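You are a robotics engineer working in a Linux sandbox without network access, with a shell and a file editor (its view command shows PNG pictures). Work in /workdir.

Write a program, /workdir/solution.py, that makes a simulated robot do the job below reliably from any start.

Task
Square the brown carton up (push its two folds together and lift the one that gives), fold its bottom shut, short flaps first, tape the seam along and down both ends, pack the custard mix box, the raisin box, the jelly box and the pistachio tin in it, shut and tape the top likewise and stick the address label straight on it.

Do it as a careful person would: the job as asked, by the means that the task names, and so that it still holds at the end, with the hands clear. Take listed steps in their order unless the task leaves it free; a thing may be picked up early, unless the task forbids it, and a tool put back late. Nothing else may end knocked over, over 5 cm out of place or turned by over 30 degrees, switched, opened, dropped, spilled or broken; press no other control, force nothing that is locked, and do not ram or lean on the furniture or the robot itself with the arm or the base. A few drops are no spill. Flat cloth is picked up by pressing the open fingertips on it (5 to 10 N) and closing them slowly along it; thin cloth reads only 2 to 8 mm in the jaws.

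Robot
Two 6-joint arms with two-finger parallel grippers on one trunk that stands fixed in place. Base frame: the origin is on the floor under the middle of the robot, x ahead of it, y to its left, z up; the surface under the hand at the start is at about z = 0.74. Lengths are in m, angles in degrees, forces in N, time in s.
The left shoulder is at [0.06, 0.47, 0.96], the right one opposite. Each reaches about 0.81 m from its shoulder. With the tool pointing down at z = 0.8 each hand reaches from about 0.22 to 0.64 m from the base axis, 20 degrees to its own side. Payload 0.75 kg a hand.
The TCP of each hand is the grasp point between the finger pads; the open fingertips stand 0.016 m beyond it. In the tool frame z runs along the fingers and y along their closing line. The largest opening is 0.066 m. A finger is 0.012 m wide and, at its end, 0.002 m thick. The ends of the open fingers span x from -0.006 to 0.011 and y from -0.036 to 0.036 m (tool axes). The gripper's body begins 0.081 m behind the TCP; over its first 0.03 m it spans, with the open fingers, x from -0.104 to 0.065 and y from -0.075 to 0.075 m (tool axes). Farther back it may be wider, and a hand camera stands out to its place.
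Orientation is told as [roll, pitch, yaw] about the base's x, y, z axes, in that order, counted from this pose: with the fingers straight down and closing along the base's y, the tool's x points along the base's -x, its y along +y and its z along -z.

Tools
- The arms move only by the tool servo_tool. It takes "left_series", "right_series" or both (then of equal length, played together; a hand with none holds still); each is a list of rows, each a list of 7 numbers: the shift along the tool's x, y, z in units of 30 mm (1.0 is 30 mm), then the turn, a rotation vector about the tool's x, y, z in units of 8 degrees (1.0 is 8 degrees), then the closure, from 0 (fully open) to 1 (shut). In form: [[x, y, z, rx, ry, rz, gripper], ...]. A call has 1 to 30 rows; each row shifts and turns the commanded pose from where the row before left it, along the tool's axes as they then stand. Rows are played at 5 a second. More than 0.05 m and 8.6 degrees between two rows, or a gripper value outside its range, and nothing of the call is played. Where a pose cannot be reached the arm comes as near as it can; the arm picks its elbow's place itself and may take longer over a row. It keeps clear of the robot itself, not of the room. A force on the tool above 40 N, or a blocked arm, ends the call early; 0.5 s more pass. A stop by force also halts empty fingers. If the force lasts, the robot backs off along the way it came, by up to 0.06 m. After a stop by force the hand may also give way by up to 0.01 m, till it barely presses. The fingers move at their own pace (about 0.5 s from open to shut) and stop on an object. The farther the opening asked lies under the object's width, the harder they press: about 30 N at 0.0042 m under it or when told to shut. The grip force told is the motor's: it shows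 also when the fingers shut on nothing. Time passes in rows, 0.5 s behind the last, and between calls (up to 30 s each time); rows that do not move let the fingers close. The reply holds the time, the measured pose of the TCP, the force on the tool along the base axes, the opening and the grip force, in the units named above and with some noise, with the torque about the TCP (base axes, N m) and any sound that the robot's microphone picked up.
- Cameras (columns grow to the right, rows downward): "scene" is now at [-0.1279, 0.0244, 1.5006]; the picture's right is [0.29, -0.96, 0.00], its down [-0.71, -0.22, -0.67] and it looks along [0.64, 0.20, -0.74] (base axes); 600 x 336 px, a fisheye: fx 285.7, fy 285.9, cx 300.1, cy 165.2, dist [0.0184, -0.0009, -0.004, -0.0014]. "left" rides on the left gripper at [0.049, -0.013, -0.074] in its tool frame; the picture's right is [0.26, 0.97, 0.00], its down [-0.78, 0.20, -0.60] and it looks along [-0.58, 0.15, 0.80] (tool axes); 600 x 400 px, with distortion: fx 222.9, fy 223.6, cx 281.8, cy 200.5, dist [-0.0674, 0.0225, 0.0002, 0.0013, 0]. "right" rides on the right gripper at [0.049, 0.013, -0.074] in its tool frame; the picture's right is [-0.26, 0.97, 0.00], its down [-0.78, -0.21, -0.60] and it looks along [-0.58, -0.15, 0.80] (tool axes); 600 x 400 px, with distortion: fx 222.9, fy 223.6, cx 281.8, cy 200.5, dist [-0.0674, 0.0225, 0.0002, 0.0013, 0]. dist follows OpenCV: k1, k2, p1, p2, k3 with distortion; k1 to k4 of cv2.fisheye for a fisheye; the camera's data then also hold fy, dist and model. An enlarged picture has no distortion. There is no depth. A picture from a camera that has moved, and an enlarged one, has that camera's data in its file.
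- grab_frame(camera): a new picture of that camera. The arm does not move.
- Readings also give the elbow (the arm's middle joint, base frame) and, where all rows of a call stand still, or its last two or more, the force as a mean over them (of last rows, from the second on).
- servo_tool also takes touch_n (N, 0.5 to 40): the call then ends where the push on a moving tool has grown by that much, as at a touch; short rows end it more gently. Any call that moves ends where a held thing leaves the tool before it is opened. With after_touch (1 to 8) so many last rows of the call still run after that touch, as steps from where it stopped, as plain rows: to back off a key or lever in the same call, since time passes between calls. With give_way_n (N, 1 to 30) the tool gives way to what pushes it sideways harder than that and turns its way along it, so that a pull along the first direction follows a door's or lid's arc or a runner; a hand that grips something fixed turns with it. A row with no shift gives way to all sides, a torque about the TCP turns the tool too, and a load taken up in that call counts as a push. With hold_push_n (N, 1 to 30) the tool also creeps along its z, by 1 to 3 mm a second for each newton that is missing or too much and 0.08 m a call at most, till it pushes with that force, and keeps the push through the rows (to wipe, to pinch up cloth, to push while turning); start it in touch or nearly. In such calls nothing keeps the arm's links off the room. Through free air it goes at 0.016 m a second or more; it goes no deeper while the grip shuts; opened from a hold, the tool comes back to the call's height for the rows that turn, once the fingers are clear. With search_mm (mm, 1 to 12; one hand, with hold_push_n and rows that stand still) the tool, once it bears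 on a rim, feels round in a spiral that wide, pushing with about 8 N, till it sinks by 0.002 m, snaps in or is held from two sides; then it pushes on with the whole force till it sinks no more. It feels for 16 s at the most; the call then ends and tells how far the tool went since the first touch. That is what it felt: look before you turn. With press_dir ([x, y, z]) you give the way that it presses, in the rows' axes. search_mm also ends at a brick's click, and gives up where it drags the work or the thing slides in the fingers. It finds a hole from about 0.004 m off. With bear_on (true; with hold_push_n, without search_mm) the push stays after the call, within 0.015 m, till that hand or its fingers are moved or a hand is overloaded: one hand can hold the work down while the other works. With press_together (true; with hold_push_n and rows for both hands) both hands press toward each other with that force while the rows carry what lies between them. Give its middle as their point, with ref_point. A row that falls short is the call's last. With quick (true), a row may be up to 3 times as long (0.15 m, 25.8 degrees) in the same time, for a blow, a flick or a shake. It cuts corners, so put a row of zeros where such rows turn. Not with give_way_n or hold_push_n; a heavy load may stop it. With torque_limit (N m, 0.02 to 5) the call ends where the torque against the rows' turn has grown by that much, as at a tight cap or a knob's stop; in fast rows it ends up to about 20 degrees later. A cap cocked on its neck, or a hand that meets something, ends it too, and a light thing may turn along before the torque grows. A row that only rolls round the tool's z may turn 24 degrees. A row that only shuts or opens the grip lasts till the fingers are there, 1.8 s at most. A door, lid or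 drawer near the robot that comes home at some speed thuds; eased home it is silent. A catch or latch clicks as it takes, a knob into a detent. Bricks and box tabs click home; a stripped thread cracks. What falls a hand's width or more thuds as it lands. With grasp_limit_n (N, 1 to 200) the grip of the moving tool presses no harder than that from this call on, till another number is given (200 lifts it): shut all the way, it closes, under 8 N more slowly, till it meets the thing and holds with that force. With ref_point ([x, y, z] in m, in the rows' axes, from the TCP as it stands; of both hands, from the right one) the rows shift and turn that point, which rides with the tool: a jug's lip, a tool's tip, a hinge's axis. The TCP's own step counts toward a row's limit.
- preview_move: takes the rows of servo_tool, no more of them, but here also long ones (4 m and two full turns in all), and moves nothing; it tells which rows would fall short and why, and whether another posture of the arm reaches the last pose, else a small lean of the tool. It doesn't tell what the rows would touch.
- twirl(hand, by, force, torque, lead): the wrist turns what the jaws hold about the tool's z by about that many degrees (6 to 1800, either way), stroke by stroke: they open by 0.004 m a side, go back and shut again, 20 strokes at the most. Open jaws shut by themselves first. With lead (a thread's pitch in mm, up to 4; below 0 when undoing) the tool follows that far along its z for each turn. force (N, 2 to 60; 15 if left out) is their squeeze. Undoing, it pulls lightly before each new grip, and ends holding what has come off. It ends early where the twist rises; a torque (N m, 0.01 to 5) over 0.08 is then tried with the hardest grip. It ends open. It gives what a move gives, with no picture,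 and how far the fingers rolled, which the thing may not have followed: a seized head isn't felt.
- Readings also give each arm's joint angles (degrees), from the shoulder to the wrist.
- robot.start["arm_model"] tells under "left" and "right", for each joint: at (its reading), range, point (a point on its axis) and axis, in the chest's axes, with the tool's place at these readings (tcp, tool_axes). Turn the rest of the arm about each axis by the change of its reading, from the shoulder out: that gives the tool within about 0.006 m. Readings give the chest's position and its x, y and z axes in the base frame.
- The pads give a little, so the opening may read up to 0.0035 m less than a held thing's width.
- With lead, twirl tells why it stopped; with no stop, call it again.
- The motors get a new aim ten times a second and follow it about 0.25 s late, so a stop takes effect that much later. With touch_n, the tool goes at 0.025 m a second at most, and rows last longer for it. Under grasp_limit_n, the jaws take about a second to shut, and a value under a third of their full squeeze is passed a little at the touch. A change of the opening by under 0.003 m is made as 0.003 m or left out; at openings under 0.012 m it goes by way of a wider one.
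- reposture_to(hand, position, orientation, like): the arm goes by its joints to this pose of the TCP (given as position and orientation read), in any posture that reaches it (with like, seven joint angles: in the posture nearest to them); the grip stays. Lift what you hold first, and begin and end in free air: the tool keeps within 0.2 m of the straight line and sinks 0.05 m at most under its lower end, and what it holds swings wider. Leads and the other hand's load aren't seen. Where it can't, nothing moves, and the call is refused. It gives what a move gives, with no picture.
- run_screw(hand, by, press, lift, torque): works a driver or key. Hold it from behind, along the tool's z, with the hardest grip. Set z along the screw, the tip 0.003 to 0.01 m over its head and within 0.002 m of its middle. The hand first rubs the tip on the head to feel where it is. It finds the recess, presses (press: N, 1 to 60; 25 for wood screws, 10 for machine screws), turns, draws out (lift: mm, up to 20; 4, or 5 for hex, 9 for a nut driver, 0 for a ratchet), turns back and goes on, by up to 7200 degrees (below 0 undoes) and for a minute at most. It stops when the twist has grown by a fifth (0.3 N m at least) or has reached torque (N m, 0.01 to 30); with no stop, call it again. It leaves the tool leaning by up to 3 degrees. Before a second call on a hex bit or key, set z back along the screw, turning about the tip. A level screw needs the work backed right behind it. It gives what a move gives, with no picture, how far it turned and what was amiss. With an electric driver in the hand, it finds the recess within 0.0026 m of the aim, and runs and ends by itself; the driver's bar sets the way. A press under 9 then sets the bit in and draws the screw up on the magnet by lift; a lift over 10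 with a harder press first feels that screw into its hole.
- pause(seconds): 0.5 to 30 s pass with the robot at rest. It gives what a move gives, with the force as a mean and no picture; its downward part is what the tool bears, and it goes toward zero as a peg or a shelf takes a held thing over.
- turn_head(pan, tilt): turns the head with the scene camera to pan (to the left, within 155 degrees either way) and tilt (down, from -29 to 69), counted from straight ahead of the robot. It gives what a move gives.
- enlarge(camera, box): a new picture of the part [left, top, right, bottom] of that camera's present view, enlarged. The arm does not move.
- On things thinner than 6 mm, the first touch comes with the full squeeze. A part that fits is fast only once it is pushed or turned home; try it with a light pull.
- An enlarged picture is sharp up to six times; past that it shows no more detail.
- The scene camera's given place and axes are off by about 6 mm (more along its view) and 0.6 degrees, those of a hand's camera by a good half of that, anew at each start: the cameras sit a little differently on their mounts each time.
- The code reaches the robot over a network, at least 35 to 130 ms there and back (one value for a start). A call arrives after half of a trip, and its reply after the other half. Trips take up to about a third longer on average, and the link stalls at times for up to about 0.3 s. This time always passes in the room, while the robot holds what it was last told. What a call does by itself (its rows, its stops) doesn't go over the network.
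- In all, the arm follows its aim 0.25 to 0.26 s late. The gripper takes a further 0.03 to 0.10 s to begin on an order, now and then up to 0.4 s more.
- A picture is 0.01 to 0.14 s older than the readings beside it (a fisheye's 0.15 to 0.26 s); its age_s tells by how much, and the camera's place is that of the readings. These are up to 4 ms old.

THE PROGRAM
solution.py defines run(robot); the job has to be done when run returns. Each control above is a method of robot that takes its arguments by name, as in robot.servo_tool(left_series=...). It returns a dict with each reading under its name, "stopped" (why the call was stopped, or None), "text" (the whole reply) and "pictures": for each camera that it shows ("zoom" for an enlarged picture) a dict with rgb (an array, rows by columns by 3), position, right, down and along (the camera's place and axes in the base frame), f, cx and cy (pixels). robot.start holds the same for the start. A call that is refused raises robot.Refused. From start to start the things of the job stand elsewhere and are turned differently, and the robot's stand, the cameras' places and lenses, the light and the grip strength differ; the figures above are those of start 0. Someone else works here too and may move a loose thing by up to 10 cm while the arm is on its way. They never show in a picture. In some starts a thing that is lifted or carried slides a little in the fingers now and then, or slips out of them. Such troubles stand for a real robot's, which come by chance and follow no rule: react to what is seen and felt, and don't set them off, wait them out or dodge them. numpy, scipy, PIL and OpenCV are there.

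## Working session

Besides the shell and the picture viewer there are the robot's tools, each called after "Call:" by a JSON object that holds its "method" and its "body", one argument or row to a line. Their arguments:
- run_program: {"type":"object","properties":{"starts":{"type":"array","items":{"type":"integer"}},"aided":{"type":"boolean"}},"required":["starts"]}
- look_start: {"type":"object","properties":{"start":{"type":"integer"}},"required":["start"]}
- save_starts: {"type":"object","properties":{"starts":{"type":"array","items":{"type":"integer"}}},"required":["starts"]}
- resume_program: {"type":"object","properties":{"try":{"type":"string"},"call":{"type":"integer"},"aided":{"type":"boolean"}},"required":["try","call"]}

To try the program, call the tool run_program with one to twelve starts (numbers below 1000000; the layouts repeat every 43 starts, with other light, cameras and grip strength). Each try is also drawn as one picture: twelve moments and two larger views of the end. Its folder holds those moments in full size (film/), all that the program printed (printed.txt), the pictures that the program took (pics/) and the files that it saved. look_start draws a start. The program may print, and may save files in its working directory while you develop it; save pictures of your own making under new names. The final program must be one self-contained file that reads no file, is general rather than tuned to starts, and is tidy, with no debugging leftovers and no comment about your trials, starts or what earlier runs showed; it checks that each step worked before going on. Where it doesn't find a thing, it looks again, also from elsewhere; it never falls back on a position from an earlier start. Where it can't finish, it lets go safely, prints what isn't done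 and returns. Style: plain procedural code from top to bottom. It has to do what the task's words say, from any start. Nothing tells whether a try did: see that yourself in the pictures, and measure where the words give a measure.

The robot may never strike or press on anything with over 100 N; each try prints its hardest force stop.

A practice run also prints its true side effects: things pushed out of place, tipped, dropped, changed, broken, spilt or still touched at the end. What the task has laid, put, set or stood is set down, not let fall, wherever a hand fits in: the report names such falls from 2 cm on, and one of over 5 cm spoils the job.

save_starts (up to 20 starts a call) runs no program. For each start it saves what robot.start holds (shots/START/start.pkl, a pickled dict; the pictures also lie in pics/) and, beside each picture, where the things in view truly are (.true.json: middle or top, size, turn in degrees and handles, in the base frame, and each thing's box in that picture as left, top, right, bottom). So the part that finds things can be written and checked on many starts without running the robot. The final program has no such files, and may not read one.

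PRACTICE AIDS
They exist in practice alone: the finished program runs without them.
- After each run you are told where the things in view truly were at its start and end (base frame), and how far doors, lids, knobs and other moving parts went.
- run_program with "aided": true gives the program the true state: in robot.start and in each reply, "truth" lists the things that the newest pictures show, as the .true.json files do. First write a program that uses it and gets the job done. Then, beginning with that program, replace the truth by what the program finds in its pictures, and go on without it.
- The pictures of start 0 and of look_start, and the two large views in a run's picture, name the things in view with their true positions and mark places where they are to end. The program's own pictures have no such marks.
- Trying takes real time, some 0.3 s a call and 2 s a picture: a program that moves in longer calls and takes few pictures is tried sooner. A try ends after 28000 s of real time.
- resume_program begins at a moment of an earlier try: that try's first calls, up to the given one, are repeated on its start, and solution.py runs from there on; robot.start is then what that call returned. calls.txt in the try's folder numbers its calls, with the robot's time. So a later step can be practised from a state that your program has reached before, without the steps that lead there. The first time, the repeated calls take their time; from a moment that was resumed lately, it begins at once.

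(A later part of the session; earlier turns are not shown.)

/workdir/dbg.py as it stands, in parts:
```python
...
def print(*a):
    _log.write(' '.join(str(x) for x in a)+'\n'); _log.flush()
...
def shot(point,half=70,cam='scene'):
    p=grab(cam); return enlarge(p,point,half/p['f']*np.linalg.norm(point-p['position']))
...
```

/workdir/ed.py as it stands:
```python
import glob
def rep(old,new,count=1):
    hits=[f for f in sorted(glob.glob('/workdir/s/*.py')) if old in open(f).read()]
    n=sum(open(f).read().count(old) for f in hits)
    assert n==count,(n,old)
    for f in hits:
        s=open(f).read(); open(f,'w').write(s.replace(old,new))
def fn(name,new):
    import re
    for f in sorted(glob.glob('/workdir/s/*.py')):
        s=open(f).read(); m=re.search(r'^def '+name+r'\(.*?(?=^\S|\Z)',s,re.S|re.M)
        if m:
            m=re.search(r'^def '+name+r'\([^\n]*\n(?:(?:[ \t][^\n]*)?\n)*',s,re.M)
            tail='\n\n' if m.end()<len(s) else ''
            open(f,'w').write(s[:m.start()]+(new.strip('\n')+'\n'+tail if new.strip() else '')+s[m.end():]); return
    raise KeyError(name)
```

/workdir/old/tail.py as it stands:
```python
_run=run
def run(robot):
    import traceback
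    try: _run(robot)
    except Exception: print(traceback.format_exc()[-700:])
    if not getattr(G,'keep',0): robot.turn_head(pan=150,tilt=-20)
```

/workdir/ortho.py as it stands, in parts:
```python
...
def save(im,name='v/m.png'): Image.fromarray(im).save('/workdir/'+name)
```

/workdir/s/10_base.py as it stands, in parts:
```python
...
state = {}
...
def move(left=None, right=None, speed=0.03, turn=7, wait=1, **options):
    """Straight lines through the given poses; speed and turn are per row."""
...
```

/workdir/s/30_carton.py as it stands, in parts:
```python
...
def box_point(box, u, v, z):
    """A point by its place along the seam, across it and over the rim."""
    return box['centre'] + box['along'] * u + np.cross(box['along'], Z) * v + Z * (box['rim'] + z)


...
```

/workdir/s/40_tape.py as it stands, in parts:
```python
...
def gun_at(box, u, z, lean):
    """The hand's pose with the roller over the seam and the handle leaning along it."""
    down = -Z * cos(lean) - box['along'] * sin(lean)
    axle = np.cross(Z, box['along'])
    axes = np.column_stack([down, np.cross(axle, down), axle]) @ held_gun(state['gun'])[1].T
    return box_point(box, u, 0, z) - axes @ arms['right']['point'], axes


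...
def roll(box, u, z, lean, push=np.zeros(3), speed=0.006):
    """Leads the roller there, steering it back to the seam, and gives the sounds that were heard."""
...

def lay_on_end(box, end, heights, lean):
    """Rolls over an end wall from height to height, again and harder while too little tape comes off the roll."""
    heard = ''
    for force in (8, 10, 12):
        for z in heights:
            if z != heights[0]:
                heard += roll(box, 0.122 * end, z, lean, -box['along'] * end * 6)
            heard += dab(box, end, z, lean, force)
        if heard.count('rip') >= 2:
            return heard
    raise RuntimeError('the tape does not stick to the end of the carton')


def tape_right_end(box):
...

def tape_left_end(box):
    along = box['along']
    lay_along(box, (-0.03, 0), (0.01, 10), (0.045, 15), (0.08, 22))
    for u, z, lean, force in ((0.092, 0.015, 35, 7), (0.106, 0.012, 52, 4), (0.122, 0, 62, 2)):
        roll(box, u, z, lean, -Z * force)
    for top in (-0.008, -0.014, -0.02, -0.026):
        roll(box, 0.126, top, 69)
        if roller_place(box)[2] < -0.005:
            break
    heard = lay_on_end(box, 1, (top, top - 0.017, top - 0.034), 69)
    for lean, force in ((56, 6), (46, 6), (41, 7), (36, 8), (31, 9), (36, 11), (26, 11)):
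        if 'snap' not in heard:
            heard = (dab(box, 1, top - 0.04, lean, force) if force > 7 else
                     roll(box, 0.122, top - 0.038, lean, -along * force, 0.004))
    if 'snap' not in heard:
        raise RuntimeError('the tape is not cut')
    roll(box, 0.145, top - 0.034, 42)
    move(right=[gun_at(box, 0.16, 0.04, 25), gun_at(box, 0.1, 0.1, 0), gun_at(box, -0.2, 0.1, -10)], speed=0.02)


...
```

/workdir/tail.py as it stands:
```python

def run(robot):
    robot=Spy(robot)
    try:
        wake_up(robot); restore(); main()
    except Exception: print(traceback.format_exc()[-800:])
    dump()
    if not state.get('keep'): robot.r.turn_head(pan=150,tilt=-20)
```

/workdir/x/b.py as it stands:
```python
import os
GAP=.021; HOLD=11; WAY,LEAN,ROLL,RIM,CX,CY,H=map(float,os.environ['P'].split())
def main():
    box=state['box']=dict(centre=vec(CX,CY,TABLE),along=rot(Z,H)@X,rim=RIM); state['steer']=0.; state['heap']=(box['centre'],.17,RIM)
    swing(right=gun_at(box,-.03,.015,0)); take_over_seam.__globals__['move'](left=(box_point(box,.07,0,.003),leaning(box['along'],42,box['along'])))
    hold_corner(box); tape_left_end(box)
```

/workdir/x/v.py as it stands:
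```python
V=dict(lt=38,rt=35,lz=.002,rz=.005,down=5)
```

```bash
cd /workdir && cat > x/h.py <<'E'
def main():
    box=state['box']; along=box['along']; ahead=np.cross(along,Z); L=V['lean']
    def dab(z,lean,force):
        roll(box,0.124,z,lean)
        return roll(box,0.122,z,lean,-(along+ahead*V['bias']+Z*V['down'])*force,0.004)
    top=-0.008
    roll(box, 0.126, top, L)
    for z in (top,top-0.017,top-0.034):
        if z!=top: roll(box,0.122,z,L,-(along+ahead*V['bias'])*V['roll'])
        dab(z,L,V['dab'])
    heard=''
    for lean, force in ((56, 6), (46, 6), (41, 7), (36, 8), (31, 9), (36, 11), (26, 11)):
        if 'snap' not in heard:
            heard = (dab(top - 0.04, lean, force) if force > 7 else roll(box, 0.122, top - 0.038, lean, -(along+ahead*V['bias']) * force*V['cut'], 0.004))
    roll(box, 0.145, top - 0.034, 42)
    move(right=[gun_at(box, 0.16, 0.04, 25), gun_at(box, 0.1, 0.1, 0), gun_at(box, -0.2, 0.1, -10)], speed=0.02)
    shot(box_point(box,.1,0,-.02),30)
E
cat > hv.sh <<'E'
#!/bin/bash
echo "V=dict($1)" > x/v.py; ./b.py k,v,h ${2:-089_start14} ${3:-250}
E
cat > last.sh <<'E'
#!/bin/bash
cut -c1-${1:-110} $(ls -d runs/* | tail -1)/log.txt
E
chmod +x hv.sh last.sh; ./hv.sh "lean=69,dab=5.5,roll=4,bias=0,down=0,cut=.8"
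```

```text
resume 089_start14 250
```

Call:
{"method": "resume_program", "body": {
  "try": "089_start14",
  "call": 250
}}

```text
start 14: the program ran to its end; ended at 493 s after 18 calls; force stops 0; side effects: kit carton back bottom is still touched; kit gun is still touched; picture: runs/092_start14/film.png
truly, at the start (base frame, m): custard mix box middle [0.311, 0.326, 0.771], turned -169.0 degrees; brown carton inside top [0.351, -0.057, 0.818], turned 7.0 degrees; raisin box middle [0.321, 0.217, 0.765], turned -169.0 degrees; jelly box middle [0.44, 0.234, 0.764], turned -85.0 degrees; pistachio tin middle [0.434, 0.344, 0.771], turned -172.0 degrees; address label middle [0.619, 0.224, 0.815], turned -114.0 degrees; brown carton left wall middle [0.315, -0.014, 0.748], turned to 2.0 degrees (shut 90.0, open 0.0); brown carton left bottom flap middle [0.326, -0.101, 0.748], turned to 0.0 degrees (shut 90.0, open 0.0); brown carton front bottom flap middle [0.356, -0.101, 0.742], turned to 0.0 degrees (shut 90.0, open 0.0); brown carton left top flap middle [0.305, 0.073, 0.748], turned to 0.0 degrees (shut 90.0, open 0.0); brown carton front top flap middle [0.334, 0.08, 0.742], turned to 0.0 degrees (shut 90.0, open 0.0); goods board middle [0.374, 0.275, 0.745], turned -172.0 degrees; brown carton back wall middle [0.494, 0.007, 0.751], turned to 178.0 degrees (shut 90.0, open 0.0); brown carton back bottom flap middle [0.505, -0.083, 0.751], turned to 0.0 degrees (shut 90.0, open 0.0); brown carton back top flap middle [0.483, 0.098, 0.751], turned to 0.0 degrees (shut 90.0, open 0.0); label feeder middle [0.643, 0.213, 0.777], turned -114.0 degrees
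truly, at the end (base frame, m): brown carton middle [0.319, -0.258, 0.869], turned -56.0 degrees; custard mix box middle [0.311, 0.326, 0.771], turned -169.0 degrees; brown carton inside top [0.383, -0.215, 0.916], turned -56.0 degrees; raisin box middle [0.321, 0.217, 0.765], turned -169.0 degrees; jelly box middle [0.44, 0.234, 0.764], turned -85.0 degrees; pistachio tin middle [0.434, 0.344, 0.771], turned -172.0 degrees; address label middle [0.619, 0.224, 0.815], turned -114.0 degrees; brown carton left bottom flap middle [0.344, -0.157, 0.918], turned to 90.0 degrees (shut 90.0, open 0.0); brown carton back bottom flap middle [0.414, -0.192, 0.922], turned to 90.3 degrees (shut 90.0, open 0.0); red tape gun middle [0.527, -0.447, 1.146], turned 120.0 degrees; brown carton left wall middle [0.322, -0.126, 0.869], turned to 90.7 degrees (shut 90.0, open 0.0); brown carton back wall middle [0.445, -0.17, 0.869], turned to 89.3 degrees (shut 90.0, open 0.0); brown carton front bottom flap middle [0.351, -0.237, 0.922], turned to 90.2 degrees (shut 90.0, open 0.0); brown carton left top flap middle [0.322, -0.126, 0.782], turned to 0.3 degrees (shut 90.0, open 0.0); brown carton back top flap middle [0.445, -0.17, 0.778], turned to 0.4 degrees (shut 90.0, open 0.0); brown carton front top flap middle [0.319, -0.259, 0.778], turned to -0.1 degrees (shut 90.0, open 0.0)
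truly, parts that move: brown carton left wall turns from 90 (shut) to 0 (open) degrees: 2 at the start, 2 to 135 on the way, 90.7 at the end; brown carton left bottom flap turns from 90 (shut) to 0 (open) degrees: 0 at the start, 0 to 90 on the way, 90 at the end; brown carton front bottom flap turns from 90 (shut) to 0 (open) degrees: 0 at the start, -6.1 to 90.3 on the way, 90.2 at the end; brown carton left top flap turns from 90 (shut) to 0 (open) degrees: 0 at the start, 0 to 0.4 on the way, 0.3 at the end; brown carton front top flap turns from 90 (shut) to 0 (open) degrees: 0 at the start, -3 to 2 on the way, -0.1 at the end; brown carton back wall turns from 90 (shut) to 0 (open) degrees: 178 at the start, 45 to 178 on the way, 89.3 at the end; brown carton back bottom flap turns from 90 (shut) to 0 (open) degrees: 0 at the start, -9.7 to 90.3 on the way, 90.3 at the end; brown carton back top flap turns from 90 (shut) to 0 (open) degrees: 0 at the start, -1.2 to 3.3 on the way, 0.4 at the end
```

```bash
cd /workdir && ./last.sh
```

```text
[1] 0.126 -0.008  132,4,-5 g22.0 true=131,-4,-2 dR=-1,-2,-8 c=381,-214
[2] 0.124 -0.008  128,3,-10 g22.0 true=131,-4,-2 dR=0,-2,-9 c=381,-214
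[3] 0.122 -0.008  118,2,-7 g22.0 true=131,-4,-2 dR=0,-1,-9 c=381,-214
[4] 0.122 -0.025  118,1,-18 g22.0 true=131,-4,-2 dR=0,-1,-9 c=381,-214
[5] 0.124 -0.025  129,-1,-20 g22.0 true=131,-4,-2 dR=0,-2,-8 c=381,-214
[6] 0.122 -0.025 rip 117,1,-22 g22.0 true=131,-4,-2 dR=0,0,-9 c=381,-214
[7] 0.122 -0.042  117,1,-37 g22.0 true=131,-4,-2 dR=0,-1,-9 c=381,-214
[8] 0.124 -0.042  128,-1,-37 g22.0 true=131,-4,-2 dR=0,-2,-8 c=381,-214
[9] 0.122 -0.042  116,2,-37 g22.3 true=131,-4,-2 dR=0,0,-9 c=381,-214
[10] 0.122 -0.046  115,-1,-39 g22.3 true=131,-4,-2 dR=1,0,2 c=381,-214
[11] 0.122 -0.046  114,-1,-38 g22.3 true=131,-4,-2 dR=1,0,12 c=381,-214
[12] 0.122 -0.046 snap 115,-1,-36 g22.3 true=131,-4,-2 dR=1,0,17 c=381,-214
[13] 0.145 -0.042  153,-1,-34 g22.3 true=131,-4,-2 dR=0,-1,19 c=381,-214
```

```bash
cd /workdir && ls runs/092_start14/pics | tail -3; cp $(ls runs/092_start14/pics/*zoom.png | tail -1) /tmp/z.png; python3 -c "
from PIL import Image
im=Image.open('/tmp/z.png'); print(im.size); im.resize((400,400)).save('/workdir/v/m.png')"
```

```text
307_scene.png
308_zoom.json
308_zoom.png
(600, 600)
```

View /workdir/v/m.png

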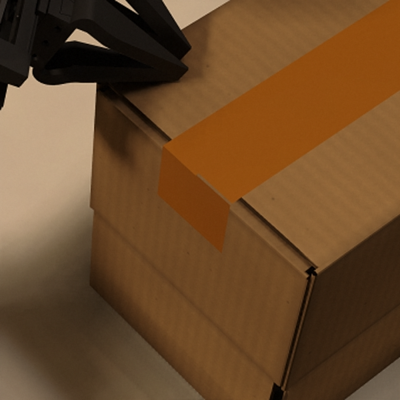

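```bash
cd /workdir && cat > /tmp/e3.py <<'E'
from ed import *
fn('dab','''
def press_wall(box, end, z, lean, force, speed=0.004):
    """Presses the roller on an end wall; less hard where the grip is weak, or the gun would twist out of it."""
    strength = np.clip((state['reply']['right_finger_force'] - 7) / 20, 0.65, 1)
    return roll(box, 0.122 * end, z, lean, -box['along'] * end * force * strength, speed)


def dab(box, end, z, lean, force):
    """Presses the roller anew on an end wall, which sticks the tape better than rolling does."""
    return roll(box, 0.124 * end, z, lean) + press_wall(box, end, z, lean, force)
''')
fn('lay_on_end','''
def lay_on_end(box, end, heights, lean):
    """Rolls over an end wall from height to height, again and harder while too little tape comes off the roll."""
    heard = ''
    for force, enough in ((8, 2), (10, 1), (12, 1)):
        for z in heights:
            if z != heights[0]:
                heard += press_wall(box, end, z, lean, 6, 0.006)
            heard += dab(box, end, z, lean, force)
        if heard.count('rip') >= enough:
            return heard
    raise RuntimeError('the tape does not stick to the end of the carton')
''')
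rep("""            heard = (dab(box, 1, top - 0.04, lean, force) if force > 7 else
                     roll(box, 0.122, top - 0.038, lean, -along * force, 0.004))""",
"""            heard = dab(box, 1, top - 0.04, lean, force) if force > 7 else press_wall(box, 1, top - 0.038, lean, force)""")
rep("""def tape_left_end(box):
    along = box['along']
""","""def tape_left_end(box):
""")
E
PYTHONPATH=. python3 /tmp/e3.py; ./b.py k,d && python3 dry.py 2>&1 | tail -3; grep -E 'TROUBLE|==|Trace|Error' /tmp/dry.log | cut -c1-150 | head -20; ./b.py k,a
```

```text
346 {'r': '6 28 111 -1 36 -166'}  LOW right((-0.138), 'gun')
347 {'r': '6 12 105 -1 57 -166'}  ONGUN
dry ok
== 1 square the carton up [1] t=0.0
== 2 shut and tape the bottom [2] t=0.0
== 3 turn the carton over [101] t=0.0
== 4 stand the carton open [129] t=0.0
== 5 pack the custard mix box [148] t=0.0
== 6 pack the pistachio tin [177] t=0.0
== 7 pack the jelly box [207] t=0.0
== 8 pack the raisin box [235] t=0.0
== 9 shut and tape the top [264] t=0.0
== 10 take the label [353] t=0.0
TROUBLE [393] take the label: the label cannot be taken from its feeder take_label:1683<fetch_label:1830<attempt:1867
TROUBLE [444] take the label: the label cannot be taken from its feeder take_label:1683<fetch_label:1830<attempt:1867
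TROUBLE [495] take the label: the label cannot be taken from its feeder take_label:1683<fetch_label:1830<attempt:1867
TROUBLE [546] take the label: the label cannot be taken from its feeder take_label:1683<fetch_label:1830<attempt:1867
```

Call:
{"method": "run_program", "body": {
  "starts": [4,7,10,14,20,21,22,23,24,25,26,27],
  "aided": true
}}

```text
start 4: the program ran to its end; ended at 1262 s after 661 calls; force stops 0; side effects: none; picture: runs/093_start4/film.png
truly, at the start (base frame, m): brown carton middle [0.403, -0.134, 0.742], turned -84.0 degrees; custard mix box middle [0.323, 0.081, 0.771], turned -92.0 degrees; brown carton inside top [0.356, -0.139, 0.818], turned -84.0 degrees; raisin box middle [0.432, 0.066, 0.765], turned -92.0 degrees; jelly box middle [0.443, 0.186, 0.764], turned -8.0 degrees; pistachio tin middle [0.334, 0.206, 0.771], turned -95.0 degrees; address label middle [0.628, 0.099, 0.815], turned -86.0 degrees; brown carton left bottom flap middle [0.313, -0.113, 0.748], turned to 0.0 degrees (shut 90.0, open 0.0); brown carton front bottom flap middle [0.312, -0.144, 0.742], turned to 0.0 degrees (shut 90.0, open 0.0); brown carton left wall middle [0.4, -0.104, 0.748], turned to 2.0 degrees (shut 90.0, open 0.0); brown carton left top flap middle [0.487, -0.095, 0.748], turned to 0.0 degrees (shut 90.0, open 0.0); brown carton front top flap middle [0.494, -0.125, 0.742], turned to 0.0 degrees (shut 90.0, open 0.0); brown carton back bottom flap middle [0.328, -0.293, 0.751], turned to 0.0 degrees (shut 90.0, open 0.0); brown carton back wall middle [0.419, -0.283, 0.751], turned to 178.0 degrees (shut 90.0, open 0.0); goods board middle [0.388, 0.131, 0.745], turned -95.0 degrees; brown carton back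 top flap middle [0.51, -0.274, 0.751], turned to 0.0 degrees (shut 90.0, open 0.0)
truly, at the end (base frame, m): brown carton middle [0.44, -0.171, 0.795], turned -58.0 degrees; raisin box middle [0.352, -0.176, 0.805], turned 122.0 degrees; address label middle [0.352, -0.228, 0.85], turned -147.0 degrees; red tape gun middle [0.508, -0.509, 0.769], turned 33.0 degrees; brown carton right top flap middle [0.412, -0.271, 0.844], turned to 89.9 degrees (shut 90.0, open 0.0); brown carton right wall middle [0.432, -0.303, 0.795], turned to 89.3 degrees (shut 90.0, open 0.0); brown carton back top flap middle [0.343, -0.234, 0.848], turned to 90.2 degrees (shut 90.0, open 0.0); brown carton back wall middle [0.311, -0.254, 0.795], turned to 90.7 degrees (shut 90.0, open 0.0)
truly, parts that move: brown carton left bottom flap turns from 90 (shut) to 0 (open) degrees: 0 at the start, 0 to 100 on the way, 89.7 at the end; brown carton front bottom flap turns from 90 (shut) to 0 (open) degrees: 0 at the start, -4.2 to 90.3 on the way, 90 at the end; brown carton left wall turns from 90 (shut) to 0 (open) degrees: 2 at the start, 2 to 134.4 on the way, 89.3 at the end; brown carton left top flap turns from 90 (shut) to 0 (open) degrees: 0 at the start, -9.6 to 103.8 on the way, 89.9 at the end; brown carton front top flap turns from 90 (shut) to 0 (open) degrees: 0 at the start, -26.4 to 90.3 on the way, 90.2 at the end; brown carton back bottom flap turns from 90 (shut) to 0 (open) degrees: 0 at the start, -10.1 to 90.3 on the way, 90 at the end; brown carton back wall turns from 90 (shut) to 0 (open) degrees: 178 at the start, 45.6 to 178 on the way, 90.7 at the end; brown carton back top flap turns from 90 (shut) to 0 (open) degrees: 0 at the start, -51 to 90.3 on the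 way, 90.2 at the end

start 7: the program ran to its end; ended at 1263 s after 641 calls; force stops 0; side effects: none; picture: runs/093_start7/film.png
truly, at the start (base frame, m): brown carton middle [0.398, -0.175, 0.742], turned -98.0 degrees; custard mix box middle [0.35, 0.13, 0.771], turned -105.0 degrees; brown carton inside top [0.351, -0.169, 0.818], turned -98.0 degrees; raisin box middle [0.453, 0.09, 0.765], turned -105.0 degrees; jelly box middle [0.491, 0.204, 0.764], turned -21.0 degrees; pistachio tin middle [0.389, 0.248, 0.771], turned -108.0 degrees; address label middle [0.64, 0.063, 0.815], turned -98.0 degrees; goods board middle [0.424, 0.163, 0.745], turned -108.0 degrees; brown carton left bottom flap middle [0.315, -0.133, 0.748], turned to 0.0 degrees (shut 90.0, open 0.0); brown carton front bottom flap middle [0.308, -0.163, 0.742], turned to 0.0 degrees (shut 90.0, open 0.0); brown carton left wall middle [0.402, -0.145, 0.748], turned to 2.0 degrees (shut 90.0, open 0.0); brown carton left top flap middle [0.489, -0.157, 0.748], turned to 0.0 degrees (shut 90.0, open 0.0); brown carton back bottom flap middle [0.287, -0.311, 0.751], turned to 0.0 degrees (shut 90.0, open 0.0); brown carton front top flap middle [0.488, -0.187, 0.742], turned to 0.0 degrees (shut 90.0, open 0.0); brown carton back wall middle [0.378, -0.324, 0.751], turned to 178.0 degrees (shut 90.0, open 0.0); brown carton back top flap middle [0.468, -0.336, 0.751], turned to 0.0 degrees (shut 90.0, open 0.0)
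truly, at the end (base frame, m): brown carton middle [0.446, -0.187, 0.795], turned -59.0 degrees; raisin box middle [0.356, -0.188, 0.805], turned 121.0 degrees; address label middle [0.352, -0.243, 0.85], turned -149.0 degrees; red tape gun middle [0.465, -0.551, 0.769], turned 2.0 degrees; brown carton right top flap middle [0.415, -0.286, 0.844], turned to 89.9 degrees (shut 90.0, open 0.0); brown carton right wall middle [0.435, -0.319, 0.795], turned to 89.7 degrees (shut 90.0, open 0.0); brown carton back top flap middle [0.347, -0.247, 0.848], turned to 90.2 degrees (shut 90.0, open 0.0); brown carton back wall middle [0.314, -0.267, 0.795], turned to 90.3 degrees (shut 90.0, open 0.0); goods board middle [0.424, 0.163, 0.745], turned -108.0 degrees
truly, parts that move: brown carton left bottom flap turns from 90 (shut) to 0 (open) degrees: 0 at the start, 0 to 100.9 on the way, 89.7 at the end; brown carton front bottom flap turns from 90 (shut) to 0 (open) degrees: 0 at the start, -3.3 to 90.3 on the way, 90 at the end; brown carton left wall turns from 90 (shut) to 0 (open) degrees: 2 at the start, 2 to 134.3 on the way, 89.7 at the end; brown carton left top flap turns from 90 (shut) to 0 (open) degrees: 0 at the start, -6.2 to 104.2 on the way, 89.9 at the end; brown carton back bottom flap turns from 90 (shut) to 0 (open) degrees: 0 at the start, -12.3 to 90.3 on the way, 90 at the end; brown carton front top flap turns from 90 (shut) to 0 (open) degrees: 0 at the start, -42.3 to 90.3 on the way, 90.2 at the end; brown carton back wall turns from 90 (shut) to 0 (open) degrees: 178 at the start, 45.7 to 178 on the way, 90.3 at the end; brown carton back top flap turns from 90 (shut) to 0 (open) degrees: 0 at the start, -51.3 to 90.3 on the way, 90.2 at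 the end

start 10: the program ran to its end; ended at 211 s after 105 calls; force stops 0; side effects: none; picture: runs/093_start10/film.png
truly, at the start (base frame, m): brown carton middle [0.441, -0.085, 0.742], turned -109.0 degrees; custard mix box middle [0.288, 0.145, 0.771], turned -87.0 degrees; brown carton inside top [0.397, -0.07, 0.818], turned -109.0 degrees; raisin box middle [0.398, 0.14, 0.765], turned -87.0 degrees; jelly box middle [0.398, 0.26, 0.764], turned -3.0 degrees; pistachio tin middle [0.288, 0.27, 0.771], turned -90.0 degrees; address label middle [0.572, 0.15, 0.815], turned -90.0 degrees; goods board middle [0.348, 0.2, 0.745], turned -90.0 degrees; brown carton left bottom flap middle [0.368, -0.028, 0.748], turned to 0.0 degrees (shut 90.0, open 0.0); brown carton front bottom flap middle [0.355, -0.055, 0.742], turned to 0.0 degrees (shut 90.0, open 0.0); label feeder middle [0.598, 0.15, 0.777], turned -90.0 degrees; brown carton back bottom flap middle [0.307, -0.197, 0.751], turned to 0.0 degrees (shut 90.0, open 0.0); brown carton left wall middle [0.451, -0.056, 0.748], turned to 2.0 degrees (shut 90.0, open 0.0); brown carton back wall middle [0.393, -0.227, 0.751], turned to 178.0 degrees (shut 90.0, open 0.0); brown carton left top flap middle [0.534, -0.084, 0.748], turned to 0.0 degrees (shut 90.0, open 0.0); brown carton front top flap middle [0.528, -0.114, 0.742], turned to 0.0 degrees (shut 90.0, open 0.0)
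truly, at the end (base frame, m): brown carton middle [0.397, -0.116, 0.742], turned -99.0 degrees; custard mix box middle [0.288, 0.145, 0.771], turned -87.0 degrees; brown carton inside top [0.351, -0.109, 0.818], turned -99.0 degrees; raisin box middle [0.398, 0.14, 0.765], turned -87.0 degrees; jelly box middle [0.398, 0.26, 0.764], turned -3.0 degrees; pistachio tin middle [0.288, 0.27, 0.771], turned -90.0 degrees; address label middle [0.572, 0.15, 0.815], turned -90.0 degrees; red tape gun middle [0.468, -0.49, 0.769], turned 10.0 degrees; goods board middle [0.348, 0.2, 0.745], turned -90.0 degrees; brown carton right wall middle [0.369, -0.294, 0.744], turned to 2.0 degrees (shut 90.0, open 0.0); brown carton right bottom flap middle [0.283, -0.28, 0.744], turned to 0.0 degrees (shut 90.0, open 0.0)
truly, parts that move: brown carton left bottom flap turns from 90 (shut) to 0 (open) degrees: 0 at the start, 0 to 0.1 on the way, 0.1 at the end; brown carton front bottom flap turns from 90 (shut) to 0 (open) degrees: 0 at the start, 0 to 0 on the way, 0 at the end; brown carton back bottom flap turns from 90 (shut) to 0 (open) degrees: 0 at the start, 0 to 0.3 on the way, 0.3 at the end; brown carton left wall turns from 90 (shut) to 0 (open) degrees: 2 at the start, 2 to 3.3 on the way, 2 at the end; brown carton back wall turns from 90 (shut) to 0 (open) degrees: 178 at the start, 176.7 to 178 on the way, 178 at the end; brown carton left top flap turns from 90 (shut) to 0 (open) degrees: 0 at the start, 0 to 0.1 on the way, 0.1 at the end; brown carton front top flap turns from 90 (shut) to 0 (open) degrees: 0 at the start, 0 to 0.1 on the way, 0 at the end; brown carton right bottom flap turns from 90 (shut) to 0 (open) degrees: -0 at the start, -0 to -0 on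 the way, 0 at the end

start 14: the program ran to its end; ended at 1219 s after 657 calls; force stops 0; side effects: none; picture: runs/093_start14/film.png
truly, at the start (base frame, m): custard mix box middle [0.311, 0.326, 0.771], turned -169.0 degrees; brown carton inside top [0.351, -0.057, 0.818], turned 7.0 degrees; raisin box middle [0.321, 0.217, 0.765], turned -169.0 degrees; jelly box middle [0.44, 0.234, 0.764], turned -85.0 degrees; pistachio tin middle [0.434, 0.344, 0.771], turned -172.0 degrees; address label middle [0.619, 0.224, 0.815], turned -114.0 degrees; brown carton left wall middle [0.315, -0.014, 0.748], turned to 2.0 degrees (shut 90.0, open 0.0); brown carton left bottom flap middle [0.326, -0.101, 0.748], turned to 0.0 degrees (shut 90.0, open 0.0); brown carton front bottom flap middle [0.356, -0.101, 0.742], turned to 0.0 degrees (shut 90.0, open 0.0); brown carton left top flap middle [0.305, 0.073, 0.748], turned to 0.0 degrees (shut 90.0, open 0.0); brown carton front top flap middle [0.334, 0.08, 0.742], turned to 0.0 degrees (shut 90.0, open 0.0); goods board middle [0.374, 0.275, 0.745], turned -172.0 degrees; brown carton back wall middle [0.494, 0.007, 0.751], turned to 178.0 degrees (shut 90.0, open 0.0); brown carton back bottom flap middle [0.505, -0.083, 0.751], turned to 0.0 degrees (shut 90.0, open 0.0); brown carton back top flap middle [0.483, 0.098, 0.751], turned to 0.0 degrees (shut 90.0, open 0.0); label feeder middle [0.643, 0.213, 0.777], turned -114.0 degrees
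truly, at the end (base frame, m): brown carton middle [0.438, -0.185, 0.795], turned -56.0 degrees; raisin box middle [0.35, -0.189, 0.805], turned -56.0 degrees; address label middle [0.346, -0.245, 0.85], turned -145.0 degrees; red tape gun middle [0.421, -0.459, 0.769], turned 32.0 degrees; goods board middle [0.374, 0.275, 0.745], turned -172.0 degrees; brown carton right top flap middle [0.412, -0.284, 0.844], turned to 89.9 degrees (shut 90.0, open 0.0); brown carton right wall middle [0.433, -0.316, 0.795], turned to 90.3 degrees (shut 90.0, open 0.0); brown carton back top flap middle [0.341, -0.248, 0.848], turned to 90.2 degrees (shut 90.0, open 0.0); brown carton back wall middle [0.31, -0.27, 0.795], turned to 89.7 degrees (shut 90.0, open 0.0)
truly, parts that move: brown carton left wall turns from 90 (shut) to 0 (open) degrees: 2 at the start, 2 to 135 on the way, 90.3 at the end; brown carton left bottom flap turns from 90 (shut) to 0 (open) degrees: 0 at the start, 0 to 93.5 on the way, 89.7 at the end; brown carton front bottom flap turns from 90 (shut) to 0 (open) degrees: 0 at the start, -2.5 to 90.3 on the way, 90 at the end; brown carton left top flap turns from 90 (shut) to 0 (open) degrees: 0 at the start, -0.6 to 92.8 on the way, 90 at the end; brown carton front top flap turns from 90 (shut) to 0 (open) degrees: 0 at the start, -42 to 90.3 on the way, 90.2 at the end; brown carton back wall turns from 90 (shut) to 0 (open) degrees: 178 at the start, 45 to 178 on the way, 89.7 at the end; brown carton back bottom flap turns from 90 (shut) to 0 (open) degrees: 0 at the start, -10.7 to 90.3 on the way, 90 at the end; brown carton back top flap turns from 90 (shut) to 0 (open) degrees: 0 at the start, -48.5 to 90.3 on the way, 90.2 at the end

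start 20: the program ran to its end; ended at 1366 s after 764 calls; force stops 0; side effects: none; picture: runs/093_start20/film.png
truly, at the start (base frame, m): custard mix box middle [0.32, 0.103, 0.771], turned -93.0 degrees; brown carton inside top [0.398, -0.125, 0.818], turned -94.0 degrees; raisin box middle [0.429, 0.087, 0.765], turned -93.0 degrees; jelly box middle [0.442, 0.206, 0.764], turned -9.0 degrees; pistachio tin middle [0.333, 0.227, 0.771], turned -96.0 degrees; address label middle [0.661, 0.092, 0.815], turned -115.0 degrees; brown carton left bottom flap middle [0.36, -0.091, 0.748], turned to 0.0 degrees (shut 90.0, open 0.0); brown carton front bottom flap middle [0.353, -0.121, 0.742], turned to 0.0 degrees (shut 90.0, open 0.0); brown carton back bottom flap middle [0.342, -0.271, 0.751], turned to 0.0 degrees (shut 90.0, open 0.0); brown carton left wall middle [0.447, -0.098, 0.748], turned to 2.0 degrees (shut 90.0, open 0.0); brown carton back wall middle [0.433, -0.278, 0.751], turned to 178.0 degrees (shut 90.0, open 0.0); goods board middle [0.386, 0.152, 0.745], turned -96.0 degrees; brown carton left top flap middle [0.534, -0.105, 0.748], turned to 0.0 degrees (shut 90.0, open 0.0); brown carton front top flap middle [0.536, -0.135, 0.742], turned to 0.0 degrees (shut 90.0, open 0.0); brown carton back top flap middle [0.524, -0.285, 0.751], turned to 0.0 degrees (shut 90.0, open 0.0)
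truly, at the end (base frame, m): brown carton middle [0.442, -0.18, 0.795], turned -60.0 degrees; raisin box middle [0.352, -0.179, 0.805], turned 119.0 degrees; address label middle [0.347, -0.235, 0.85], turned -151.0 degrees; red tape gun middle [0.536, -0.551, 0.769], turned 2.0 degrees; brown carton right top flap middle [0.409, -0.278, 0.844], turned to 89.9 degrees (shut 90.0, open 0.0); brown carton right wall middle [0.428, -0.311, 0.795], turned to 89.9 degrees (shut 90.0, open 0.0); brown carton back top flap middle [0.341, -0.238, 0.848], turned to 90.2 degrees (shut 90.0, open 0.0); brown carton back wall middle [0.308, -0.257, 0.795], turned to 90.1 degrees (shut 90.0, open 0.0)
truly, parts that move: brown carton left bottom flap turns from 90 (shut) to 0 (open) degrees: 0 at the start, 0 to 103.3 on the way, 89.7 at the end; brown carton front bottom flap turns from 90 (shut) to 0 (open) degrees: 0 at the start, -2.6 to 90.3 on the way, 90 at the end; brown carton back bottom flap turns from 90 (shut) to 0 (open) degrees: 0 at the start, -11 to 90.3 on the way, 90 at the end; brown carton left wall turns from 90 (shut) to 0 (open) degrees: 2 at the start, 2 to 135 on the way, 89.9 at the end; brown carton back wall turns from 90 (shut) to 0 (open) degrees: 178 at the start, 45 to 178 on the way, 90.1 at the end; brown carton left top flap turns from 90 (shut) to 0 (open) degrees: 0 at the start, -5.4 to 105 on the way, 89.9 at the end; brown carton front top flap turns from 90 (shut) to 0 (open) degrees: 0 at the start, -46.1 to 90.3 on the way, 90.2 at the end; brown carton back top flap turns from 90 (shut) to 0 (open) degrees: 0 at the start, -49.7 to 90.3 on the way, 90.2 at the end

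start 21: the program ran to its end; ended at 1285 s after 688 calls; force stops 0; side effects: kit label is still touched; picture: runs/093_start21/film.png
truly, at the start (base frame, m): custard mix box middle [0.338, 0.045, 0.771], turned -87.0 degrees; brown carton inside top [0.431, -0.151, 0.818], turned -117.0 degrees; raisin box middle [0.448, 0.04, 0.765], turned -87.0 degrees; jelly box middle [0.448, 0.16, 0.764], turned -3.0 degrees; pistachio tin middle [0.338, 0.17, 0.771], turned -90.0 degrees; address label middle [0.638, 0.056, 0.815], turned -72.0 degrees; brown carton left bottom flap middle [0.408, -0.106, 0.748], turned to 0.0 degrees (shut 90.0, open 0.0); brown carton front bottom flap middle [0.391, -0.131, 0.742], turned to 0.0 degrees (shut 90.0, open 0.0); brown carton left wall middle [0.487, -0.145, 0.748], turned to 2.0 degrees (shut 90.0, open 0.0); brown carton back bottom flap middle [0.324, -0.266, 0.751], turned to 0.0 degrees (shut 90.0, open 0.0); goods board middle [0.398, 0.1, 0.745], turned -90.0 degrees; brown carton back wall middle [0.406, -0.306, 0.751], turned to 178.0 degrees (shut 90.0, open 0.0); brown carton left top flap middle [0.565, -0.184, 0.748], turned to 0.0 degrees (shut 90.0, open 0.0); brown carton front top flap middle [0.555, -0.213, 0.742], turned to 0.0 degrees (shut 90.0, open 0.0); brown carton back top flap middle [0.488, -0.347, 0.751], turned to 0.0 degrees (shut 90.0, open 0.0); label feeder middle [0.663, 0.064, 0.777], turned -72.0 degrees
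truly, at the end (base frame, m): brown carton middle [0.46, -0.214, 0.795], turned -40.0 degrees; raisin box middle [0.331, -0.284, 0.77], turned 140.0 degrees; address label middle [0.311, -0.637, 0.953], turned -180.0 degrees; red tape gun middle [0.463, -0.598, 0.769], turned -6.0 degrees; brown carton back wall middle [0.362, -0.332, 0.795], turned to 90.3 degrees (shut 90.0, open 0.0); brown carton back top flap middle [0.386, -0.303, 0.848], turned to 90.1 degrees (shut 90.0, open 0.0); brown carton right top flap middle [0.463, -0.317, 0.844], turned to 89.8 degrees (shut 90.0, open 0.0); brown carton right wall middle [0.493, -0.341, 0.795], turned to 89.7 degrees (shut 90.0, open 0.0); brown carton back bottom flap middle [0.386, -0.303, 0.742], turned to 90.0 degrees (shut 90.0, open 0.0); brown carton left top flap middle [0.358, -0.229, 0.844], turned to 89.8 degrees (shut 90.0, open 0.0); brown carton front top flap middle [0.435, -0.243, 0.848], turned to 90.1 degrees (shut 90.0, open 0.0)
truly, parts that move: brown carton left bottom flap turns from 90 (shut) to 0 (open) degrees: 0 at the start, 0 to 98.5 on the way, 89.7 at the end; brown carton front bottom flap turns from 90 (shut) to 0 (open) degrees: 0 at the start, -3.8 to 90.3 on the way, 90 at the end; brown carton left wall turns from 90 (shut) to 0 (open) degrees: 2 at the start, 2 to 135 on the way, 89.7 at the end; brown carton back bottom flap turns from 90 (shut) to 0 (open) degrees: 0 at the start, -11.4 to 90.3 on the way, 90 at the end; brown carton back wall turns from 90 (shut) to 0 (open) degrees: 178 at the start, 45 to 178 on the way, 90.3 at the end; brown carton left top flap turns from 90 (shut) to 0 (open) degrees: 0 at the start, -4.6 to 102.2 on the way, 89.8 at the end; brown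 carton front top flap turns from 90 (shut) to 0 (open) degrees: 0 at the start, -38.4 to 90.3 on the way, 90.1 at the end; brown carton back top flap turns from 90 (shut) to 0 (open) degrees: 0 at the start, -52.5 to 90.3 on the way, 90.1 at the end

start 22: the program ran to its end; ended at 1227 s after 666 calls; force stops 0; side effects: none; picture: runs/093_start22/film.png
truly, at the start (base frame, m): brown carton middle [0.417, -0.054, 0.742], turned -71.0 degrees; custard mix box middle [0.332, 0.155, 0.771], turned -68.0 degrees; brown carton inside top [0.373, -0.069, 0.818], turned -71.0 degrees; raisin box middle [0.437, 0.187, 0.765], turned -68.0 degrees; jelly box middle [0.397, 0.3, 0.764], turned 16.0 degrees; pistachio tin middle [0.29, 0.273, 0.771], turned -71.0 degrees; address label middle [0.579, 0.135, 0.815], turned -80.0 degrees; brown carton left bottom flap middle [0.325, -0.054, 0.748], turned to 0.0 degrees (shut 90.0, open 0.0); goods board middle [0.37, 0.227, 0.745], turned -71.0 degrees; brown carton front bottom flap middle [0.331, -0.084, 0.742], turned to 0.0 degrees (shut 90.0, open 0.0); brown carton left wall middle [0.407, -0.025, 0.748], turned to 2.0 degrees (shut 90.0, open 0.0); brown carton back bottom flap middle [0.38, -0.225, 0.751], turned to 0.0 degrees (shut 90.0, open 0.0); label feeder middle [0.605, 0.14, 0.777], turned -80.0 degrees; brown carton back wall middle [0.467, -0.195, 0.751], turned to 178.0 degrees (shut 90.0, open 0.0); brown carton left top flap middle [0.49, 0.004, 0.748], turned to 0.0 degrees (shut 90.0, open 0.0); brown carton front top flap middle [0.503, -0.023, 0.742], turned to 0.0 degrees (shut 90.0, open 0.0)
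truly, at the end (base frame, m): brown carton middle [0.441, -0.168, 0.795], turned -57.0 degrees; raisin box middle [0.353, -0.172, 0.805], turned 122.0 degrees; address label middle [0.351, -0.228, 0.85], turned -148.0 degrees; red tape gun middle [0.492, -0.508, 0.769], turned 6.0 degrees; goods board middle [0.37, 0.227, 0.745], turned -71.0 degrees; brown carton right top flap middle [0.413, -0.268, 0.844], turned to 89.9 degrees (shut 90.0, open 0.0); brown carton right wall middle [0.434, -0.3, 0.795], turned to 89.6 degrees (shut 90.0, open 0.0); brown carton back top flap middle [0.344, -0.231, 0.848], turned to 90.2 degrees (shut 90.0, open 0.0); brown carton back wall middle [0.312, -0.252, 0.795], turned to 90.4 degrees (shut 90.0, open 0.0)
truly, parts that move: brown carton left bottom flap turns from 90 (shut) to 0 (open) degrees: 0 at the start, 0 to 99.8 on the way, 89.7 at the end; brown carton front bottom flap turns from 90 (shut) to 0 (open) degrees: 0 at the start, -5.3 to 90.3 on the way, 90 at the end; brown carton left wall turns from 90 (shut) to 0 (open) degrees: 2 at the start, 2 to 134.5 on the way, 89.6 at the end; brown carton back bottom flap turns from 90 (shut) to 0 (open) degrees: 0 at the start, -11 to 90.3 on the way, 90 at the end; brown carton back wall turns from 90 (shut) to 0 (open) degrees: 178 at the start, 45.5 to 178 on the way, 90.4 at the end; brown carton left top flap turns from 90 (shut) to 0 (open) degrees: 0 at the start, -6.4 to 106 on the way, 89.9 at the end; brown carton front top flap turns from 90 (shut) to 0 (open) degrees: 0 at the start, -42.3 to 90.3 on the way, 90.2 at the end; brown carton back top flap turns from 90 (shut) to 0 (open) degrees: -0 at the start, -50.5 to 90.3 on the way, 90.2 at the end

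start 23: the program ran to its end; ended at 743 s after 417 calls; force stops 0; side effects: kit carton is still touched; picture: runs/093_start23/film.png
truly, at the start (base frame, m): brown carton middle [0.455, -0.062, 0.742], turned -76.0 degrees; custard mix box middle [0.388, 0.145, 0.771], turned -87.0 degrees; brown carton inside top [0.41, -0.074, 0.818], turned -76.0 degrees; raisin box middle [0.498, 0.14, 0.765], turned -87.0 degrees; jelly box middle [0.498, 0.26, 0.764], turned -3.0 degrees; pistachio tin middle [0.388, 0.27, 0.771], turned -90.0 degrees; address label middle [0.653, 0.174, 0.815], turned -70.0 degrees; brown carton left bottom flap middle [0.363, -0.054, 0.748], turned to 0.0 degrees (shut 90.0, open 0.0); brown carton front bottom flap middle [0.367, -0.084, 0.742], turned to 0.0 degrees (shut 90.0, open 0.0); brown carton left wall middle [0.448, -0.033, 0.748], turned to 2.0 degrees (shut 90.0, open 0.0); brown carton back bottom flap middle [0.403, -0.23, 0.751], turned to 0.0 degrees (shut 90.0, open 0.0); brown carton left top flap middle [0.532, -0.011, 0.748], turned to 0.0 degrees (shut 90.0, open 0.0); goods board middle [0.448, 0.2, 0.745], turned -90.0 degrees; brown carton back wall middle [0.492, -0.207, 0.751], turned to 178.0 degrees (shut 90.0, open 0.0); brown carton front top flap middle [0.544, -0.04, 0.742], turned to 0.0 degrees (shut 90.0, open 0.0); brown carton back top flap middle [0.581, -0.185, 0.751], turned to 0.0 degrees (shut 90.0, open 0.0)
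truly, at the end (base frame, m): brown carton middle [0.199, -0.187, 0.843], turned -77.0 degrees; brown carton inside top [0.259, -0.169, 0.908], turned -77.0 degrees; raisin box middle [0.5, 0.147, 0.765], turned -85.0 degrees; red tape gun middle [0.51, -0.507, 0.769], turned 13.0 degrees; brown carton right wall middle [0.296, -0.273, 0.869], turned to 89.5 degrees (shut 90.0, open 0.0); goods board middle [0.448, 0.206, 0.745], turned -88.0 degrees; brown carton right bottom flap middle [0.274, -0.236, 0.914], turned to 89.7 degrees (shut 90.0, open 0.0); brown carton right top flap middle [0.318, -0.272, 0.784], turned to 1.3 degrees (shut 90.0, open 0.0)
truly, parts that move: brown carton left bottom flap turns from 90 (shut) to 0 (open) degrees: 0 at the start, 0 to 97.2 on the way, 89.7 at the end; brown carton front bottom flap turns from 90 (shut) to 0 (open) degrees: 0 at the start, -3.5 to 90.3 on the way, 89.7 at the end; brown carton left wall turns from 90 (shut) to 0 (open) degrees: 2 at the start, 2 to 135 on the way, 89.5 at the end; brown carton back bottom flap turns from 90 (shut) to 0 (open) degrees: 0 at the start, -11.6 to 90.3 on the way, 89.7 at the end; brown carton left top flap turns from 90 (shut) to 0 (open) degrees: 0 at the start, -1.3 to 1.4 on the way, -0.6 at the end; brown carton back wall turns from 90 (shut) to 0 (open) degrees: 178 at the start, 45 to 178 on the way, 90.5 at the end; brown carton front top flap turns from 90 (shut) to 0 (open) degrees: 0 at the start, -1.7 to 2.3 on the way, 0 at the end; brown carton back top flap turns from 90 (shut) to 0 (open) degrees: 0 at the start, -0.3 to 3.7 on the way, -0 at the end

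start 24: the program ran to its end; ended at 270 s after 132 calls; force stops 0; side effects: none; picture: runs/093_start24/film.png
truly, at the start (base frame, m): brown carton middle [0.369, -0.078, 0.742], turned -76.0 degrees; custard mix box middle [0.406, 0.117, 0.771], turned -12.0 degrees; brown carton inside top [0.323, -0.089, 0.818], turned -76.0 degrees; raisin box middle [0.439, 0.222, 0.765], turned -12.0 degrees; jelly box middle [0.323, 0.253, 0.764], turned 72.0 degrees; pistachio tin middle [0.285, 0.149, 0.771], turned -15.0 degrees; address label middle [0.609, 0.084, 0.815], turned -95.0 degrees; goods board middle [0.368, 0.189, 0.745], turned -15.0 degrees; brown carton left bottom flap middle [0.276, -0.069, 0.748], turned to 0.0 degrees (shut 90.0, open 0.0); brown carton front bottom flap middle [0.28, -0.099, 0.742], turned to 0.0 degrees (shut 90.0, open 0.0); brown carton left wall middle [0.361, -0.048, 0.748], turned to 2.0 degrees (shut 90.0, open 0.0); brown carton back bottom flap middle [0.315, -0.245, 0.751], turned to 0.0 degrees (shut 90.0, open 0.0); brown carton back wall middle [0.404, -0.223, 0.751], turned to 178.0 degrees (shut 90.0, open 0.0); brown carton left top flap middle [0.446, -0.028, 0.748], turned to 0.0 degrees (shut 90.0, open 0.0); brown carton front top flap middle [0.457, -0.056, 0.742], turned to 0.0 degrees (shut 90.0, open 0.0); brown carton back top flap middle [0.493, -0.202, 0.751], turned to 0.0 degrees (shut 90.0, open 0.0)
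truly, at the end (base frame, m): brown carton middle [0.374, -0.135, 0.742], turned -82.0 degrees; custard mix box middle [0.406, 0.117, 0.771], turned -12.0 degrees; brown carton inside top [0.327, -0.141, 0.818], turned -82.0 degrees; raisin box middle [0.439, 0.222, 0.765], turned -12.0 degrees; address label middle [0.609, 0.084, 0.815], turned -95.0 degrees; red tape gun middle [0.446, -0.591, 0.769], turned 23.0 degrees; brown carton right bottom flap middle [0.313, -0.325, 0.744], turned to 0.2 degrees (shut 90.0, open 0.0); goods board middle [0.368, 0.189, 0.745], turned -15.0 degrees; brown carton back bottom flap middle [0.305, -0.296, 0.751], turned to 0.0 degrees (shut 90.0, open 0.0); brown carton right wall middle [0.4, -0.313, 0.744], turned to 2.0 degrees (shut 90.0, open 0.0); brown carton back wall middle [0.395, -0.283, 0.751], turned to 178.0 degrees (shut 90.0, open 0.0)
truly, parts that move: brown carton left bottom flap turns from 90 (shut) to 0 (open) degrees: 0 at the start, 0 to 0.1 on the way, 0.1 at the end; brown carton front bottom flap turns from 90 (shut) to 0 (open) degrees: 0 at the start, 0 to 0 on the way, 0 at the end; brown carton left wall turns from 90 (shut) to 0 (open) degrees: 2 at the start, 2 to 2 on the way, 2 at the end; brown carton back bottom flap turns from 90 (shut) to 0 (open) degrees: 0 at the start, 0 to 0 on the way, 0 at the end; brown carton back wall turns from 90 (shut) to 0 (open) degrees: 178 at the start, 178 to 178 on the way, 178 at the end; brown carton left top flap turns from 90 (shut) to 0 (open) degrees: 0 at the start, 0 to 0.1 on the way, 0.1 at the end; brown carton front top flap turns from 90 (shut) to 0 (open) degrees: 0 at the start, 0 to 0 on the way, 0 at the end; brown carton back top flap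 turns from 90 (shut) to 0 (open) degrees: 0 at the start, -0.4 to 0 on the way, -0.4 at the end

start 25: the program ran to its end; ended at 1131 s after 602 calls; force stops 3, the hardest at 60 N; side effects: none; picture: runs/093_start25/film.png
truly, at the start (base frame, m): brown carton middle [0.443, -0.088, 0.742], turned -98.0 degrees; custard mix box middle [0.314, 0.176, 0.771], turned -110.0 degrees; brown carton inside top [0.396, -0.081, 0.818], turned -98.0 degrees; raisin box middle [0.413, 0.128, 0.765], turned -110.0 degrees; jelly box middle [0.46, 0.238, 0.764], turned -26.0 degrees; pistachio tin middle [0.362, 0.291, 0.771], turned -113.0 degrees; address label middle [0.614, 0.137, 0.815], turned -77.0 degrees; brown carton left bottom flap middle [0.361, -0.046, 0.748], turned to 0.0 degrees (shut 90.0, open 0.0); brown carton front bottom flap middle [0.352, -0.075, 0.742], turned to 0.0 degrees (shut 90.0, open 0.0); brown carton left wall middle [0.447, -0.058, 0.748], turned to 2.0 degrees (shut 90.0, open 0.0); brown carton back bottom flap middle [0.33, -0.223, 0.751], turned to 0.0 degrees (shut 90.0, open 0.0); brown carton back wall middle [0.421, -0.236, 0.751], turned to 178.0 degrees (shut 90.0, open 0.0); brown carton left top flap middle [0.534, -0.071, 0.748], turned to 0.0 degrees (shut 90.0, open 0.0); brown carton front top flap middle [0.533, -0.102, 0.742], turned to 0.0 degrees (shut 90.0, open 0.0); goods board middle [0.39, 0.203, 0.745], turned -113.0 degrees; brown carton back top flap middle [0.511, -0.25, 0.751], turned to 0.0 degrees (shut 90.0, open 0.0)
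truly, at the end (base frame, m): brown carton middle [0.43, -0.177, 0.795], turned -60.0 degrees; custard mix box middle [0.385, -0.257, 0.768], turned -60.0 degrees; raisin box middle [0.413, 0.128, 0.765], turned -110.0 degrees; jelly box middle [0.377, -0.039, 0.754], turned 0.0 degrees; address label middle [0.614, 0.137, 0.815], turned -77.0 degrees; brown carton right top flap middle [0.416, -0.308, 0.882], turned to -0.0 degrees (shut 90.0, open 0.0); brown carton back top flap middle [0.281, -0.262, 0.882], turned to -28.4 degrees (shut 90.0, open 0.0); goods board middle [0.39, 0.203, 0.745], turned -113.0 degrees; brown carton right wall middle [0.416, -0.308, 0.795], turned to 89.9 degrees (shut 90.0, open 0.0); red tape gun middle [0.526, -0.434, 0.769], turned 15.0 degrees; brown carton back wall middle [0.296, -0.253, 0.795], turned to 90.1 degrees (shut 90.0, open 0.0)
truly, parts that move: brown carton left bottom flap turns from 90 (shut) to 0 (open) degrees: 0 at the start, 0 to 100.4 on the way, 89.7 at the end; brown carton front bottom flap turns from 90 (shut) to 0 (open) degrees: 0 at the start, -3.6 to 90.3 on the way, 90 at the end; brown carton left wall turns from 90 (shut) to 0 (open) degrees: 2 at the start, 2 to 135 on the way, 89.9 at the end; brown carton back bottom flap turns from 90 (shut) to 0 (open) degrees: 0 at the start, -10.6 to 90.4 on the way, 90 at the end; brown carton back wall turns from 90 (shut) to 0 (open) degrees: 178 at the start, 45 to 178 on the way, 90.1 at the end; brown carton left top flap turns from 90 (shut) to 0 (open) degrees: 0 at the start, -13 to 2.1 on the way, -0.5 at the end; brown carton front top flap turns from 90 (shut) to 0 (open) degrees: 0 at the start, -30.4 to 2.8 on the way, -15.2 at the end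; brown carton back top flap turns from 90 (shut) to 0 (open) degrees: 0 at the start, -52 to 9.2 on the way, -28.4 at the end

start 26: the program ran to its end; ended at 1279 s after 648 calls; force stops 0; side effects: none; picture: runs/093_start26/film.png
truly, at the start (base frame, m): brown carton middle [0.416, -0.022, 0.742], turned -102.0 degrees; custard mix box middle [0.32, 0.187, 0.771], turned -90.0 degrees; brown carton inside top [0.37, -0.012, 0.818], turned -102.0 degrees; raisin box middle [0.429, 0.175, 0.765], turned -90.0 degrees; jelly box middle [0.437, 0.295, 0.764], turned -6.0 degrees; pistachio tin middle [0.328, 0.312, 0.771], turned -93.0 degrees; address label middle [0.638, 0.142, 0.815], turned -85.0 degrees; brown carton front bottom flap middle [0.326, -0.002, 0.742], turned to 0.0 degrees (shut 90.0, open 0.0); brown carton left bottom flap middle [0.337, 0.026, 0.748], turned to 0.0 degrees (shut 90.0, open 0.0); brown carton back bottom flap middle [0.294, -0.149, 0.751], turned to 0.0 degrees (shut 90.0, open 0.0); goods board middle [0.383, 0.238, 0.745], turned -93.0 degrees; brown carton left wall middle [0.422, 0.007, 0.748], turned to 2.0 degrees (shut 90.0, open 0.0); brown carton back wall middle [0.383, -0.168, 0.751], turned to 178.0 degrees (shut 90.0, open 0.0); brown carton left top flap middle [0.507, -0.011, 0.748], turned to 0.0 degrees (shut 90.0, open 0.0); brown carton front top flap middle [0.505, -0.042, 0.742], turned to 0.0 degrees (shut 90.0, open 0.0); brown carton back top flap middle [0.472, -0.188, 0.751], turned to 0.0 degrees (shut 90.0, open 0.0)
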